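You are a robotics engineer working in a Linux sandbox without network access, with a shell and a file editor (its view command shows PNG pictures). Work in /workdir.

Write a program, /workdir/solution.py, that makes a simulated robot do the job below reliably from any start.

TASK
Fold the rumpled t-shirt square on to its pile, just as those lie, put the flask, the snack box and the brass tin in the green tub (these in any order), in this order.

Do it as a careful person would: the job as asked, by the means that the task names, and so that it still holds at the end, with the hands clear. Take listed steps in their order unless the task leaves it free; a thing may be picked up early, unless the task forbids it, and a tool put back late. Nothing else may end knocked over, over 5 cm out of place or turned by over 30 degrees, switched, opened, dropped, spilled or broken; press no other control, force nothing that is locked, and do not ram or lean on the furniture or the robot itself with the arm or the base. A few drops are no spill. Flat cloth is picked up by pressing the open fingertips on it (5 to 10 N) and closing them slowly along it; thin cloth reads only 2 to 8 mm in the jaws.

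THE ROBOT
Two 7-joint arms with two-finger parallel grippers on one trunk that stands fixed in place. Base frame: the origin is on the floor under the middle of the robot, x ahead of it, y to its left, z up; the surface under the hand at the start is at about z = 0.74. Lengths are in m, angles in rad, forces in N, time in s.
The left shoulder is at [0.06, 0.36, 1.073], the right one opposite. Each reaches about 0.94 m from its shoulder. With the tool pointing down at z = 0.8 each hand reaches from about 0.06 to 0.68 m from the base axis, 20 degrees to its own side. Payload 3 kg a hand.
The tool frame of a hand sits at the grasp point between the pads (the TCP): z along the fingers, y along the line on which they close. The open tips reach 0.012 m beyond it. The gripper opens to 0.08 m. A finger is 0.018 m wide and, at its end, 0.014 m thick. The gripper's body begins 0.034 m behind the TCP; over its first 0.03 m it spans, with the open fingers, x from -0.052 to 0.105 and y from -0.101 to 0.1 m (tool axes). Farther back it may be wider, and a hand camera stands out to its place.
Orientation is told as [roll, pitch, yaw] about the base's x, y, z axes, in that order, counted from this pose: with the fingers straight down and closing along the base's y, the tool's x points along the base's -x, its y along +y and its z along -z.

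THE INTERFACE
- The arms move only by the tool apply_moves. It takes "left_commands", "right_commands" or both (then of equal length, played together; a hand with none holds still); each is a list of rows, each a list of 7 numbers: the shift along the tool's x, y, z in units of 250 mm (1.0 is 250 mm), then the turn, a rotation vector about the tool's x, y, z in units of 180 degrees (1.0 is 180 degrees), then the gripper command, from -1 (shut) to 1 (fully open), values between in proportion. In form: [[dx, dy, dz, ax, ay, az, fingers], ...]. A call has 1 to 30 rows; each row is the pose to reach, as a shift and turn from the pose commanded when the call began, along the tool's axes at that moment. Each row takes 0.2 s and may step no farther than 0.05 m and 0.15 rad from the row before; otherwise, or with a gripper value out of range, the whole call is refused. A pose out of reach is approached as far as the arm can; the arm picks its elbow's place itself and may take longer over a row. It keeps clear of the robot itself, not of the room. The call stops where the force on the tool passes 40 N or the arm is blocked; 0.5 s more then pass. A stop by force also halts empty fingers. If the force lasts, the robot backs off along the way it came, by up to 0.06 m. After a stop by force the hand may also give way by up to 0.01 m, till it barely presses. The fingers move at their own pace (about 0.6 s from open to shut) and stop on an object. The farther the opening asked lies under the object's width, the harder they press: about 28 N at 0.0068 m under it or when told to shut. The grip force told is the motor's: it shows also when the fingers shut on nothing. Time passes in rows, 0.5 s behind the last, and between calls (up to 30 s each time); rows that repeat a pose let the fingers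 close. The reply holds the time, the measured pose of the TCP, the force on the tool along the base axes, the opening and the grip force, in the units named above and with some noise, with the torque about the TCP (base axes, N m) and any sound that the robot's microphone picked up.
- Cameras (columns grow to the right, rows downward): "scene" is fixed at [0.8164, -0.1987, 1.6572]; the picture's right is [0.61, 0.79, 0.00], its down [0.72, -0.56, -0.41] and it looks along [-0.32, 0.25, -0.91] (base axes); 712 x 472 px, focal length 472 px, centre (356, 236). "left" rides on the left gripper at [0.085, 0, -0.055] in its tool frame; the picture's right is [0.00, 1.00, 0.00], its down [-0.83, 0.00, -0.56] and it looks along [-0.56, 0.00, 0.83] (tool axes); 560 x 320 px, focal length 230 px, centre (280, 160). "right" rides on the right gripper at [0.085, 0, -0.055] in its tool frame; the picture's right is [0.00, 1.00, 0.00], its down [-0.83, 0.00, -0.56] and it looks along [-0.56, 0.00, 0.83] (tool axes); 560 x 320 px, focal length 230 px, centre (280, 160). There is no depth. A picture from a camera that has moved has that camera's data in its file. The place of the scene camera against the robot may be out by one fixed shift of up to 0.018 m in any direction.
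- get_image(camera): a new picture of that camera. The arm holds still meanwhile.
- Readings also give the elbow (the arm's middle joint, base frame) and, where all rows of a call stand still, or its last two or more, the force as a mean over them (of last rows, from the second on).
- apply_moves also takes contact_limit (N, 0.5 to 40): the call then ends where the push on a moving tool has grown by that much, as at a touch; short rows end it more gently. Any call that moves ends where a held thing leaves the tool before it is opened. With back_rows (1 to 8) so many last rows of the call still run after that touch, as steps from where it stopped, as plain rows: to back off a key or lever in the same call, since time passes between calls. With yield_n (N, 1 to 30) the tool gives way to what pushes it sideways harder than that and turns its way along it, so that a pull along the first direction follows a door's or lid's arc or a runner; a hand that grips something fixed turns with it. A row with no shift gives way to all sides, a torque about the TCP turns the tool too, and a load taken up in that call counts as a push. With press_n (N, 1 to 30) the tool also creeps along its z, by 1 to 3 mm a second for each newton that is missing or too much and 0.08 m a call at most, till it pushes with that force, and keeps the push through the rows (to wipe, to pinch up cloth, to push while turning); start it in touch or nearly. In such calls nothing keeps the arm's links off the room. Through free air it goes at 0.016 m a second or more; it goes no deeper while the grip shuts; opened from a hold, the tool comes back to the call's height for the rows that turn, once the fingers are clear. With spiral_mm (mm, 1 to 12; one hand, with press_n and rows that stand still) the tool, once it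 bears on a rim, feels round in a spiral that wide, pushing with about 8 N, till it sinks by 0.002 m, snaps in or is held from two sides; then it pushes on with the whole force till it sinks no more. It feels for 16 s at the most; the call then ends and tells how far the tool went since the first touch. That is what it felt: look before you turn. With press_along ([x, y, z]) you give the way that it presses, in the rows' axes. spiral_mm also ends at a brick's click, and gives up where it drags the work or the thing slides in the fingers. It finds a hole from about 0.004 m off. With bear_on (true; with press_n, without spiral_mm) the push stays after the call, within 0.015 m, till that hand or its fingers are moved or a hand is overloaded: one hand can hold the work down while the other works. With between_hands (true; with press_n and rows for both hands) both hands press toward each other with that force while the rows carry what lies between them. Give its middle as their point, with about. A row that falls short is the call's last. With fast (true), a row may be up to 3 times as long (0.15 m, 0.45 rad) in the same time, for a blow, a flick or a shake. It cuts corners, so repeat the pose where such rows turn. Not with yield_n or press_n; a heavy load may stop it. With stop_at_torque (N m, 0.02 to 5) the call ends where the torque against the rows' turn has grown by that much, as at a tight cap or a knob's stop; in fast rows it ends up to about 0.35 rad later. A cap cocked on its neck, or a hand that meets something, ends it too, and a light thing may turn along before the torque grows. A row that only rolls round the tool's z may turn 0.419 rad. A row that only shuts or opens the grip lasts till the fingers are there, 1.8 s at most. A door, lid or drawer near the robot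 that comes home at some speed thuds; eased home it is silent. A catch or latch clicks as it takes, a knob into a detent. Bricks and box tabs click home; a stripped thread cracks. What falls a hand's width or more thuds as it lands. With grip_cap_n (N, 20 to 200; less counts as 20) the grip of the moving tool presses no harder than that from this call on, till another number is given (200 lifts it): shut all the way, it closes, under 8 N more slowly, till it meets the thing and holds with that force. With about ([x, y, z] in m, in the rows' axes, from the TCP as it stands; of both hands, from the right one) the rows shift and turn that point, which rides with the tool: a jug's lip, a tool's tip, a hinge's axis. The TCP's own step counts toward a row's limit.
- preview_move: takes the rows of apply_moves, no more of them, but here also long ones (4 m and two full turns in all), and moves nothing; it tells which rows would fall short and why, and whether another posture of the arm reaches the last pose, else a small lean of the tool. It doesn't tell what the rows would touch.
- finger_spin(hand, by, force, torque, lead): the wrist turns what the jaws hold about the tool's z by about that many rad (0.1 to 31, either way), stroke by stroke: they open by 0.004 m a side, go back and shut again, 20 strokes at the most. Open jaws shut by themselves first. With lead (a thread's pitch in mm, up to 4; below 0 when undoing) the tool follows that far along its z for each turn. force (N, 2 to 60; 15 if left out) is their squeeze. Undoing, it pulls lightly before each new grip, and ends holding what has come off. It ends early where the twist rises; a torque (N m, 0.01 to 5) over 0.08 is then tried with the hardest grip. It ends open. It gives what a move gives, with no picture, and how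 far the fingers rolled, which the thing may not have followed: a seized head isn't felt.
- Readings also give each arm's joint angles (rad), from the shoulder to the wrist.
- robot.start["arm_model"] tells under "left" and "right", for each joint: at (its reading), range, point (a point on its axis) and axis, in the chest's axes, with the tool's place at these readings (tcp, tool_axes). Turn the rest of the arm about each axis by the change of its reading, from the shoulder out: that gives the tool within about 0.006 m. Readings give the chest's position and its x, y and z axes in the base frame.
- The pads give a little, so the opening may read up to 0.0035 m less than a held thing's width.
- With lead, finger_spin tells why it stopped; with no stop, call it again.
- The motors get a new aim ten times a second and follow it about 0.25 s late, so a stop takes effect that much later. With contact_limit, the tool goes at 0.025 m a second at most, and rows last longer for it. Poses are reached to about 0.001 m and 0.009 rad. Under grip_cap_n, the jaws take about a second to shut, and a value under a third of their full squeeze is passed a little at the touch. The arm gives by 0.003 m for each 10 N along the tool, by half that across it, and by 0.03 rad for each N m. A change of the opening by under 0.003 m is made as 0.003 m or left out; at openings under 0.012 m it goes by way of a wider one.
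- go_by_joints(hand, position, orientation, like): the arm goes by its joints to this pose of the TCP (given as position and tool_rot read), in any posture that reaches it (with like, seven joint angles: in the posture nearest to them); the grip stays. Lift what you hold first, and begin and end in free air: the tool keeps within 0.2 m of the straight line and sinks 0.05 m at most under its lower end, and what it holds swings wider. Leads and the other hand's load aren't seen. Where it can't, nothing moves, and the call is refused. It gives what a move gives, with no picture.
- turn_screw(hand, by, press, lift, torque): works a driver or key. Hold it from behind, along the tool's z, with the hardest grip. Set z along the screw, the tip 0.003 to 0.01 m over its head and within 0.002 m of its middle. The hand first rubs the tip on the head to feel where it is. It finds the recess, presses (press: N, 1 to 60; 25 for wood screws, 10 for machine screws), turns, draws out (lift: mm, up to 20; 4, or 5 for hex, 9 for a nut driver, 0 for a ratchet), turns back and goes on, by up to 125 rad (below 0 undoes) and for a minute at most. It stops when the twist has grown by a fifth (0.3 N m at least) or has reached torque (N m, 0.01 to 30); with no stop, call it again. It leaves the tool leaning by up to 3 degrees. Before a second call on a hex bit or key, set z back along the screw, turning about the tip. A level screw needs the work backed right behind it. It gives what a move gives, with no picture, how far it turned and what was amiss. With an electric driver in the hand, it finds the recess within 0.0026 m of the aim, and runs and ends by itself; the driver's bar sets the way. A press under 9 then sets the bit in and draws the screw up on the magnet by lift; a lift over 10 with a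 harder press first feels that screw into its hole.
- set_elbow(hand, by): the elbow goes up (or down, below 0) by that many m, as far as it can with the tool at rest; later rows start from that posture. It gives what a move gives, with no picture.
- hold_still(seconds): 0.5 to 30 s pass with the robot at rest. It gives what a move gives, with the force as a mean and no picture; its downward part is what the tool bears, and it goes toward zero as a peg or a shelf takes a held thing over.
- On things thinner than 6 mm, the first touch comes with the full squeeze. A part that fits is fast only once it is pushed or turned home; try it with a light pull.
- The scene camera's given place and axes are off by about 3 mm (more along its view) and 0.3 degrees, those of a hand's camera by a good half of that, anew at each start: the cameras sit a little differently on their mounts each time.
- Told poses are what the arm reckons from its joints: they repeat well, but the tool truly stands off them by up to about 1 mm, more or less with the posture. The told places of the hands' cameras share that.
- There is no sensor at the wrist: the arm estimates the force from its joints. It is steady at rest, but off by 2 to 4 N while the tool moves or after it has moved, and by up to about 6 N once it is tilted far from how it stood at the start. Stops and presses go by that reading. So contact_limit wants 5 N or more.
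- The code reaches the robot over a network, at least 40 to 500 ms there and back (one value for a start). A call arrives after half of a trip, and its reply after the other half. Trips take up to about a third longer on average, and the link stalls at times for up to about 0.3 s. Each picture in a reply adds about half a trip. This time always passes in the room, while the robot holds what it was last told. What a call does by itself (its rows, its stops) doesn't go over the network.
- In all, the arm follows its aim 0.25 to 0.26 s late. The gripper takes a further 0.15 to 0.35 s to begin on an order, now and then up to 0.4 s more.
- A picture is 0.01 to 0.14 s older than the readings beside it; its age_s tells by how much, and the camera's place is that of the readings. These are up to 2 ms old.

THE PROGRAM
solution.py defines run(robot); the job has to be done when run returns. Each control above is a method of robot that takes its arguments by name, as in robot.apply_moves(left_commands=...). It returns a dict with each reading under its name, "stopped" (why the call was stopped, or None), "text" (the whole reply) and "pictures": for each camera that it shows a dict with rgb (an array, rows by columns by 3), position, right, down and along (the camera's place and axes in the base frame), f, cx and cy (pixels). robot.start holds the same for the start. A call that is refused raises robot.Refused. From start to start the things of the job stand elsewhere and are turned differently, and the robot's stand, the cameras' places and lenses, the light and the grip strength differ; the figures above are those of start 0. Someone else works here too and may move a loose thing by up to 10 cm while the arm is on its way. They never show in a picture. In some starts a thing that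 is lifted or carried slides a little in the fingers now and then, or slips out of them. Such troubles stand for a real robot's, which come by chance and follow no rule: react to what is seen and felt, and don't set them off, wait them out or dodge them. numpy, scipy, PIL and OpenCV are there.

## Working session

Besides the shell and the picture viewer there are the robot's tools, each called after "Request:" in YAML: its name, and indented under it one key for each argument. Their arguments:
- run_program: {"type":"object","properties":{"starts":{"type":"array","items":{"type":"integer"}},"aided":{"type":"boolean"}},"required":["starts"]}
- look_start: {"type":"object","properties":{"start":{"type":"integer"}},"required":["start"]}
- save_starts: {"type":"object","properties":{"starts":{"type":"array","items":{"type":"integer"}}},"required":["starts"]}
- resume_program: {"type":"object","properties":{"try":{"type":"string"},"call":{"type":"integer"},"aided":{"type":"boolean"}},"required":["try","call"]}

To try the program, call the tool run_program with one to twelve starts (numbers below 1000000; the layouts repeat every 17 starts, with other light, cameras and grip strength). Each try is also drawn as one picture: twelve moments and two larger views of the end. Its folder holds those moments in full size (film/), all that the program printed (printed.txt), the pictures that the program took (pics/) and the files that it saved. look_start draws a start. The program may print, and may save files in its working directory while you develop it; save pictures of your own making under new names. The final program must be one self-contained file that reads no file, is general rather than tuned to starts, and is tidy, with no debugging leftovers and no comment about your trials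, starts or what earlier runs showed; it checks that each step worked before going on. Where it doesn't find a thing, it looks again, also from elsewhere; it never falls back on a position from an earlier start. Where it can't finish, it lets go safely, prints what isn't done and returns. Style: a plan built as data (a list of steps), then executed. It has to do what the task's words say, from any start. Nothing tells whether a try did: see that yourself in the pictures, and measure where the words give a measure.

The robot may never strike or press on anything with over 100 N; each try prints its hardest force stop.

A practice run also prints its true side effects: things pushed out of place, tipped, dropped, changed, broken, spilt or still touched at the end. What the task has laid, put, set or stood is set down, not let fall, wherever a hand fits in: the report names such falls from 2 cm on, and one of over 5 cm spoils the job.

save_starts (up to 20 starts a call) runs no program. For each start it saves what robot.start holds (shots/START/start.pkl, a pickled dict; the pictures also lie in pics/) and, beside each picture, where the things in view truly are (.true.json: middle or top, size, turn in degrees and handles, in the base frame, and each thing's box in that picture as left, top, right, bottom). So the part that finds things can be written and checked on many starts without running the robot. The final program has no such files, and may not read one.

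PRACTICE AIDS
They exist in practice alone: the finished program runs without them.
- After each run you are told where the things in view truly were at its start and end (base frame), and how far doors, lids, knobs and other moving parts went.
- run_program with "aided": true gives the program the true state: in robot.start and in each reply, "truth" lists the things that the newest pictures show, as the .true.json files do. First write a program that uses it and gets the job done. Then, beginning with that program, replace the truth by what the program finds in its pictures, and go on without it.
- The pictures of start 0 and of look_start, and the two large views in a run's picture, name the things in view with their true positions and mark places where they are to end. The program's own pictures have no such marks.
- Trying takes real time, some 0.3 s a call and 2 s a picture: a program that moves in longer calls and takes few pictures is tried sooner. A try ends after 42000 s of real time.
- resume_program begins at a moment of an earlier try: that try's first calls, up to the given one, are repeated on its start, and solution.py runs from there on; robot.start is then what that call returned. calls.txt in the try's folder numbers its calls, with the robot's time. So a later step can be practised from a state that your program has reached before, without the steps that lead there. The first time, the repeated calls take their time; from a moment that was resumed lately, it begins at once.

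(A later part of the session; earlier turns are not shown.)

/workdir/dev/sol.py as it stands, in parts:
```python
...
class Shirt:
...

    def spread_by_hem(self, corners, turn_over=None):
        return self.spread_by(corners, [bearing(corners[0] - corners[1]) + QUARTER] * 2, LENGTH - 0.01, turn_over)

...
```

Request:
run_program:
  starts: [136,137,138,140,142,144,145,146,148,149,151,152]
  aided: true

```text
start 136: the program ran to its end; ended at 915 s after 386 calls; force stops 0; side effects: none; picture: runs/024_start136/film.png
truly, at the start (base frame, m): yellow t-shirt middle [0.65, -0.336, 0.766], its own corners (two of the hem, then the upper outer ends) [[0.665, -0.347, 0.741], [0.648, -0.282, 0.741], [0.637, -0.241, 0.745], [0.693, -0.424, 0.741]], the middle of its top edge [0.681, -0.225, 0.741], 24% lying open; flask middle [0.537, 0.175, 0.807], turned 142.0 degrees; school basket top [0.685, 0.001, 0.745], turned -160.0 degrees; snack box middle [0.515, 0.029, 0.758], turned 6.0 degrees; brass tin middle [0.657, 0.203, 0.762], turned 45.0 degrees; green tub middle [0.685, 0.001, 0.765], turned -160.0 degrees
truly, at the end (base frame, m): yellow t-shirt middle [0.622, -0.666, 0.794], its own corners (two of the hem, then the upper outer ends) [[0.731, -0.646, 0.783], [0.696, -0.671, 0.792], [0.645, -0.619, 0.783], [0.63, -0.689, 0.794]], the middle of its top edge [0.741, -0.675, 0.797], 28% lying open; flask middle [0.741, -0.03, 0.812], turned 140.0 degrees; school basket top [0.69, 0.005, 0.745], turned -160.0 degrees; snack box middle [0.705, 0.043, 0.763], turned 110.0 degrees; brass tin middle [0.664, -0.035, 0.767], turned 53.0 degrees; folded yellow t-shirt middle [0.644, -0.672, 0.771], turned -93.0 degrees
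Not done: put the pile back (no safe way for the arms)

start 137: the program ran to its end; ended at 1268 s after 602 calls; force stops 0; side effects: none; picture: runs/024_start137/film.png
truly, at the start (base frame, m): yellow t-shirt middle [0.707, -0.273, 0.766], its own corners (two of the hem, then the upper outer ends) [[0.725, -0.279, 0.741], [0.688, -0.223, 0.741], [0.665, -0.188, 0.745], [0.776, -0.343, 0.741]], the middle of its top edge [0.701, -0.158, 0.741], 24% lying open; flask middle [0.471, 0.152, 0.807], turned -46.0 degrees; school basket top [0.67, 0.167, 0.745], turned 174.0 degrees; snack box middle [0.59, -0.054, 0.758], turned 79.0 degrees; brass tin middle [0.853, 0.014, 0.762], turned -51.0 degrees; green tub middle [0.67, 0.167, 0.765], turned 174.0 degrees; folded yellow t-shirt middle [0.641, -0.605, 0.771], turned -89.0 degrees; folded yellow t-shirt middle [0.64, -0.614, 0.75], turned -91.0 degrees
truly, at the end (base frame, m): yellow t-shirt middle [0.627, -0.014, 0.745], its own corners (two of the hem, then the upper outer ends) [[0.832, -0.172, 0.742], [0.852, 0.132, 0.751], [0.519, 0.213, 0.744], [0.538, -0.202, 0.741]], the middle of its top edge [0.427, -0.002, 0.742], 93% lying open; flask middle [0.868, -0.323, 0.812], turned -63.0 degrees; school basket top [0.903, -0.373, 0.745], turned -180.0 degrees; snack box middle [0.879, -0.406, 0.763], turned 90.0 degrees; brass tin middle [0.466, -0.286, 0.762], turned 54.0 degrees; folded yellow t-shirt middle [0.634, -0.608, 0.771], turned -87.0 degrees; folded yellow t-shirt middle [0.641, -0.609, 0.75], turned -90.0 degrees
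Not done: fold the shirt on to the pile (time limit)
Not done: put the tub back (the shirt lies where the tub stood)
Not done: put the brass tin in the tub (the brass tin did not get to its place)

start 138: the program ran to its end; ended at 1213 s after 511 calls; force stops 2, the hardest at 40 N; side effects: none; picture: runs/024_start138/film.png
truly, at the start (base frame, m): yellow t-shirt middle [0.476, -0.342, 0.766], its own corners (two of the hem, then the upper outer ends) [[0.493, -0.35, 0.741], [0.464, -0.29, 0.741], [0.445, -0.252, 0.745], [0.535, -0.421, 0.741]], the middle of its top edge [0.486, -0.227, 0.741], 24% lying open; flask middle [0.313, 0.033, 0.807], turned -108.0 degrees; school basket top [0.509, -0.042, 0.745], turned 68.0 degrees; snack box middle [0.309, -0.107, 0.758], turned 75.0 degrees; brass tin middle [0.814, -0.009, 0.762], turned 2.0 degrees; green tub middle [0.509, -0.042, 0.765], turned 68.0 degrees; folded yellow t-shirt middle [0.491, -0.655, 0.771], turned -89.0 degrees; folded yellow t-shirt middle [0.49, -0.663, 0.75], turned -91.0 degrees
truly, at the end (base frame, m): yellow t-shirt middle [0.472, -0.678, 0.795], its own corners (two of the hem, then the upper outer ends) [[0.572, -0.65, 0.783], [0.552, -0.692, 0.783], [0.501, -0.631, 0.783], [0.501, -0.689, 0.793]], the middle of its top edge [0.582, -0.678, 0.784], 28% lying open; flask middle [0.567, -0.033, 0.812], turned -141.0 degrees; school basket top [0.509, -0.043, 0.745], turned 68.0 degrees; snack box middle [0.488, -0.004, 0.763], turned 158.0 degrees; brass tin middle [0.519, -0.095, 0.767], turned -110.0 degrees; green tub middle [0.509, -0.043, 0.765], turned 68.0 degrees; folded yellow t-shirt middle [0.484, -0.659, 0.75], turned -91.0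 degrees; folded yellow t-shirt middle [0.482, -0.68, 0.771], turned -92.0 degrees
the snack box did not get to its place

start 140: the program ran to its end; ended at 1058 s after 487 calls; force stops 0; side effects: none; picture: runs/024_start140/film.png
truly, at the start (base frame, m): yellow t-shirt middle [0.66, -0.171, 0.766], its own corners (two of the hem, then the upper outer ends) [[0.675, -0.182, 0.741], [0.66, -0.117, 0.741], [0.65, -0.076, 0.745], [0.7, -0.261, 0.741]], the middle of its top edge [0.695, -0.061, 0.741], 24% lying open; flask middle [0.504, 0.239, 0.807], turned -168.0 degrees; school basket top [0.721, 0.122, 0.745], turned 68.0 degrees; snack box middle [0.529, -0.001, 0.758], turned -23.0 degrees; brass tin middle [0.896, 0.083, 0.762], turned 16.0 degrees; green tub middle [0.721, 0.122, 0.765], turned 68.0 degrees; folded yellow t-shirt middle [0.691, -0.555, 0.771], turned -89.0 degrees
truly, at the end (base frame, m): yellow t-shirt middle [0.567, -0.092, 0.75], its own corners (two of the hem, then the upper outer ends) [[0.739, -0.016, 0.745], [0.665, -0.277, 0.753], [0.658, -0.223, 0.753], [0.486, 0.152, 0.752]], the middle of its top edge [0.643, -0.041, 0.747], 51% lying open; flask middle [0.768, 0.441, 0.812], turned -169.0 degrees; school basket top [0.72, 0.409, 0.745], turned 90.0 degrees; snack box middle [0.687, 0.431, 0.763], turned 0.0 degrees; brass tin middle [0.749, 0.365, 0.767], turned 61.0 degrees; green tub middle [0.72, 0.409, 0.765], turned 90.0 degrees; folded yellow t-shirt middle [0.689, -0.559, 0.771], turned -92.0 degrees; folded yellow t-shirt middle [0.69, -0.566, 0.75], turned -93.0 degrees
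no safe way to carry the brass tin
Not done: fold the shirt on to the pile (time limit)
Not done: put the tub back (the shirt lies where the tub stood)

start 142: the program ran to its end; ended at 1393 s after 564 calls; force stops 2, the hardest at 57 N; side effects: none; picture: runs/024_start142/film.png
truly, at the start (base frame, m): yellow t-shirt middle [0.496, -0.408, 0.766], its own corners (two of the hem, then the upper outer ends) [[0.513, -0.417, 0.741], [0.486, -0.355, 0.741], [0.469, -0.317, 0.745], [0.553, -0.489, 0.741]], the middle of its top edge [0.51, -0.294, 0.741], 24% lying open; flask middle [0.439, 0.141, 0.807], turned 67.0 degrees; school basket top [0.547, -0.11, 0.745], turned -69.0 degrees; snack box middle [0.546, 0.118, 0.758], turned 142.0 degrees; brass tin middle [0.836, -0.016, 0.762], turned 65.0 degrees; green tub middle [0.547, -0.11, 0.765], turned -69.0 degrees
truly, at the end (base frame, m): yellow t-shirt middle [0.594, -0.04, 0.746], its own corners (two of the hem, then the upper outer ends) [[0.801, 0.118, 0.742], [0.816, -0.133, 0.748], [0.513, -0.176, 0.741], [0.517, 0.117, 0.741]], the middle of its top edge [0.395, -0.049, 0.742], 84% lying open; flask middle [0.883, -0.393, 0.812], turned 74.0 degrees; school basket top [0.829, -0.428, 0.745], turned -90.0 degrees; snack box middle [0.798, -0.402, 0.763], turned 180.0 degrees; brass tin middle [0.366, 0.249, 0.762], turned 4.0 degrees; green tub middle [0.829, -0.428, 0.765], turned -90.0 degrees
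Not done: fold the shirt on to the pile (time limit)
Not done: put the tub back (the shirt lies where the tub stood)
Not done: put the brass tin in the tub (the brass tin did not get to its place)

start 144: the program ran to its end; ended at 920 s after 416 calls; force stops 0; side effects: none; picture: runs/024_start144/film.png
truly, at the start (base frame, m): yellow t-shirt middle [0.41, -0.21, 0.766], its own corners (two of the hem, then the upper outer ends) [[0.427, -0.218, 0.741], [0.398, -0.158, 0.741], [0.38, -0.12, 0.745], [0.469, -0.289, 0.741]], the middle of its top edge [0.42, -0.095, 0.741], 24% lying open; flask middle [0.569, -0.049, 0.807], turned -75.0 degrees; school basket top [0.495, 0.155, 0.745], turned 8.0 degrees; snack box middle [0.292, -0.015, 0.758], turned 82.0 degrees; brass tin middle [0.656, -0.074, 0.762], turned 96.0 degrees; green tub middle [0.495, 0.155, 0.765], turned 8.0 degrees; folded yellow t-shirt middle [0.441, -0.605, 0.771], turned -89.0 degrees
truly, at the end (base frame, m): yellow t-shirt middle [0.602, -0.267, 0.763], its own corners (two of the hem, then the upper outer ends) [[0.653, -0.236, 0.741], [0.606, -0.214, 0.741], [0.688, -0.231, 0.774], [0.592, -0.306, 0.79]], the middle of its top edge [0.444, -0.244, 0.742], 26% lying open; flask middle [0.791, -0.403, 0.812], turned -76.0 degrees; school basket top [0.741, -0.443, 0.745], turned 90.0 degrees; snack box middle [0.707, -0.419, 0.763], turned 179.0 degrees; brass tin middle [0.773, -0.484, 0.767], turned 107.0 degrees; folded yellow t-shirt middle [0.432, -0.601, 0.771], turned -91.0 degrees; green tub middle [0.741, -0.443, 0.765], turned 90.0 degrees; folded yellow t-shirt middle [0.436, -0.604, 0.75], turned -92.0 degrees
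Not done: fold the shirt on to the pile (time limit)
Not done: put the tub back (the shirt lies where the tub stood)

start 145: the program ran to its end; ended at 833 s after 318 calls; force stops 0; side effects: none; picture: runs/024_start145/film.png
truly, at the start (base frame, m): yellow t-shirt middle [0.547, -0.424, 0.766], its own corners (two of the hem, then the upper outer ends) [[0.564, -0.432, 0.741], [0.535, -0.371, 0.741], [0.516, -0.334, 0.745], [0.607, -0.503, 0.741]], the middle of its top edge [0.556, -0.309, 0.741], 24% lying open; flask middle [0.546, -0.174, 0.807], turned -6.0 degrees; school basket top [0.416, 0.075, 0.745], turned 171.0 degrees; snack box middle [0.347, -0.253, 0.758], turned 57.0 degrees; brass tin middle [0.644, -0.095, 0.762], turned 102.0 degrees; green tub middle [0.416, 0.075, 0.765], turned 171.0 degrees
truly, at the end (base frame, m): yellow t-shirt middle [0.595, -0.022, 0.743], its own corners (two of the hem, then the upper outer ends) [[0.41, 0.142, 0.743], [0.423, -0.178, 0.755], [0.705, -0.267, 0.744], [0.704, 0.22, 0.741]], the middle of its top edge [0.791, -0.024, 0.742], 94% lying open; flask middle [0.39, 0.131, 0.817], turned -10.0 degrees; school basket top [0.418, 0.073, 0.75], turned 171.0 degrees; snack box middle [0.391, 0.045, 0.769], turned 81.0 degrees; brass tin middle [0.463, 0.096, 0.771], turned 65.0 degrees
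Not done: fold the shirt on to the pile (time limit)

start 146: the program ran to its end; ended at 488 s after 185 calls; force stops 0; side effects: none; picture: runs/024_start146/film.png
truly, at the start (base frame, m): yellow t-shirt middle [0.582, -0.363, 0.766], its own corners (two of the hem, then the upper outer ends) [[0.6, -0.369, 0.741], [0.563, -0.313, 0.741], [0.54, -0.277, 0.745], [0.651, -0.434, 0.741]], the middle of its top edge [0.577, -0.248, 0.741], 24% lying open; flask middle [0.431, 0.264, 0.807], turned -178.0 degrees; school basket top [0.584, -0.006, 0.745], turned 21.0 degrees; snack box middle [0.375, -0.066, 0.758], turned -18.0 degrees; brass tin middle [0.862, -0.048, 0.762], turned 168.0 degrees; green tub middle [0.584, -0.006, 0.765], turned 21.0 degrees
truly, at the end (base frame, m): yellow t-shirt middle [0.582, -0.363, 0.766], its own corners (two of the hem, then the upper outer ends) [[0.6, -0.369, 0.741], [0.563, -0.313, 0.741], [0.54, -0.277, 0.745], [0.651, -0.434, 0.741]], the middle of its top edge [0.577, -0.248, 0.741], 24% lying open; flask middle [0.632, -0.043, 0.812], turned -180.0 degrees; school basket top [0.582, -0.006, 0.745], turned 21.0 degrees; snack box middle [0.592, 0.034, 0.763], turned -69.0 degrees; brass tin middle [0.942, -0.092, 0.762], turned 166.0 degrees; green tub middle [0.582, -0.006, 0.765], turned 21.0 degrees
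no safe way to carry the brass tin
no safe way to carry the brass tin
Not done: make room (still in the way: brass tin)
Not done: fold the shirt on to the pile ('make room' has to come first)
Not done: put the brass tin in the tub (no safe way to carry the brass tin)

start 148: the program ran to its end; ended at 1012 s after 416 calls; force stops 1, the hardest at 40 N; side effects: none; picture: runs/024_start148/film.png
truly, at the start (base frame, m): yellow t-shirt middle [0.482, -0.397, 0.766], its own corners (two of the hem, then the upper outer ends) [[0.498, -0.408, 0.741], [0.478, -0.344, 0.741], [0.465, -0.304, 0.745], [0.53, -0.484, 0.741]], the middle of its top edge [0.509, -0.285, 0.741], 24% lying open; flask middle [0.326, -0.249, 0.807], turned 26.0 degrees; school basket top [0.435, 0.178, 0.745], turned 36.0 degrees; snack box middle [0.544, -0.064, 0.758], turned 108.0 degrees; brass tin middle [0.364, -0.154, 0.762], turned 177.0 degrees; green tub middle [0.435, 0.178, 0.765], turned 36.0 degrees; folded yellow t-shirt middle [0.491, -0.705, 0.771], turned -89.0 degrees
truly, at the end (base frame, m): yellow t-shirt middle [0.482, -0.711, 0.795], its own corners (two of the hem, then the upper outer ends) [[0.589, -0.698, 0.783], [0.565, -0.723, 0.783], [0.485, -0.676, 0.782], [0.499, -0.735, 0.797]], the middle of its top edge [0.598, -0.711, 0.795], 28% lying open; flask middle [0.492, 0.158, 0.812], turned 67.0 degrees; school basket top [0.433, 0.179, 0.745], turned 36.0 degrees; snack box middle [0.436, 0.22, 0.763], turned 125.0 degrees; brass tin middle [0.416, 0.127, 0.767], turned -149.0 degrees; green tub middle [0.433, 0.179, 0.765], turned 36.0 degrees

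start 149: the program ran to its end; ended at 1006 s after 442 calls; force stops 1, the hardest at 40 N; side effects: none; picture: runs/024_start149/film.png
truly, at the start (base frame, m): yellow t-shirt middle [0.545, -0.273, 0.766], its own corners (two of the hem, then the upper outer ends) [[0.559, -0.285, 0.741], [0.548, -0.219, 0.741], [0.541, -0.178, 0.745], [0.58, -0.365, 0.741]], the middle of its top edge [0.586, -0.165, 0.741], 24% lying open; flask middle [0.521, -0.096, 0.807], turned -171.0 degrees; school basket top [0.504, 0.211, 0.745], turned -28.0 degrees; snack box middle [0.35, -0.061, 0.758], turned 126.0 degrees; brass tin middle [0.695, 0.068, 0.762], turned -139.0 degrees; green tub middle [0.504, 0.211, 0.765], turned -28.0 degrees; folded yellow t-shirt middle [0.491, -0.605, 0.771], turned -89.0 degrees; folded yellow t-shirt middle [0.49, -0.613, 0.75], turned -91.0 degrees
truly, at the end (base frame, m): yellow t-shirt middle [0.476, -0.604, 0.794], its own corners (two of the hem, then the upper outer ends) [[0.576, -0.589, 0.783], [0.562, -0.614, 0.783], [0.504, -0.55, 0.784], [0.493, -0.654, 0.793]], the middle of its top edge [0.59, -0.603, 0.784], 26% lying open; flask middle [0.5, 0.267, 0.812], turned -171.0 degrees; school basket top [0.507, 0.209, 0.745], turned -28.0 degrees; snack box middle [0.464, 0.192, 0.763], turned 62.0 degrees; brass tin middle [0.558, 0.213, 0.767], turned -139.0 degrees; green tub middle [0.507, 0.209, 0.765], turned -28.0 degrees; folded yellow t-shirt middle [0.489, -0.607, 0.771], turned -92.0 degrees; folded yellow t-shirt middle [0.491, -0.607, 0.75], turned -91.0 degrees

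start 151: the program ran to its end; ended at 933 s after 387 calls; force stops 1, the hardest at 40 N; side effects: none; picture: runs/024_start151/film.png
truly, at the start (base frame, m): yellow t-shirt middle [0.472, -0.487, 0.766], its own corners (two of the hem, then the upper outer ends) [[0.49, -0.492, 0.741], [0.453, -0.437, 0.741], [0.429, -0.402, 0.745], [0.542, -0.557, 0.741]], the middle of its top edge [0.466, -0.372, 0.741], 24% lying open; flask middle [0.409, 0.043, 0.807], turned 23.0 degrees; school basket top [0.643, -0.147, 0.745], turned -67.0 degrees; snack box middle [0.319, -0.224, 0.758], turned -173.0 degrees; brass tin middle [0.758, 0.016, 0.762], turned 85.0 degrees; green tub middle [0.643, -0.147, 0.765], turned -67.0 degrees; folded yellow t-shirt middle [0.491, -0.755, 0.771], turned -89.0 degrees; folded yellow t-shirt middle [0.49, -0.763, 0.75], turned -91.0 degrees
truly, at the end (base frame, m): yellow t-shirt middle [0.479, -0.757, 0.796], its own corners (two of the hem, then the upper outer ends) [[0.574, -0.747, 0.783], [0.565, -0.78, 0.783], [0.499, -0.711, 0.782], [0.501, -0.791, 0.796]], the middle of its top edge [0.591, -0.76, 0.79], 27% lying open; flask middle [0.679, -0.098, 0.812], turned 22.0 degrees; school basket top [0.644, -0.15, 0.745], turned -68.0 degrees; snack box middle [0.606, -0.14, 0.763], turned 22.0 degrees; brass tin middle [0.687, -0.175, 0.767], turned 157.0 degrees; green tub middle [0.644, -0.15, 0.765], turned -68.0 degrees

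start 152: the program ran to its end; ended at 1467 s after 684 calls; force stops 1, the hardest at 60 N; side effects: none; picture: runs/024_start152/film.png
truly, at the start (base frame, m): yellow t-shirt middle [0.568, -0.167, 0.766], its own corners (two of the hem, then the upper outer ends) [[0.582, -0.179, 0.741], [0.569, -0.113, 0.741], [0.56, -0.072, 0.745], [0.606, -0.258, 0.741]], the middle of its top edge [0.605, -0.058, 0.741], 24% lying open; flask middle [0.465, 0.322, 0.807], turned -146.0 degrees; school basket top [0.609, 0.123, 0.745], turned 22.0 degrees; snack box middle [0.414, 0.128, 0.758], turned -132.0 degrees; brass tin middle [0.815, 0.121, 0.762], turned -67.0 degrees; green tub middle [0.609, 0.123, 0.765], turned 22.0 degrees; folded yellow t-shirt middle [0.591, -0.555, 0.771], turned -89.0 degrees
truly, at the end (base frame, m): yellow t-shirt middle [0.443, -0.008, 0.755], its own corners (two of the hem, then the upper outer ends) [[0.486, 0.03, 0.744], [0.54, 0.152, 0.742], [0.419, 0.209, 0.768], [0.439, -0.258, 0.749]], the middle of its top edge [0.512, -0.026, 0.742], 36% lying open; flask middle [0.738, 0.028, 0.765], turned -74.0 degrees; school basket top [0.882, -0.46, 0.745], turned 0.0 degrees; snack box middle [0.412, -0.31, 0.758], turned 139.0 degrees; brass tin middle [0.415, 0.244, 0.762], turned -52.0 degrees; folded yellow t-shirt middle [0.583, -0.555, 0.771], turned -91.0 degrees; folded yellow t-shirt middle [0.586, -0.557, 0.75], turned -92.0 degrees
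Not done: fold the shirt on to the pile (time limit)
Not done: put the tub back (the shirt lies where the tub stood)
Not done: put the snack box in the tub (the snack box did not get to its place)
Not done: put the brass tin in the tub (the brass tin is not to be seen)
Not done: put the flask in the tub (the flask is not to be seen)
```

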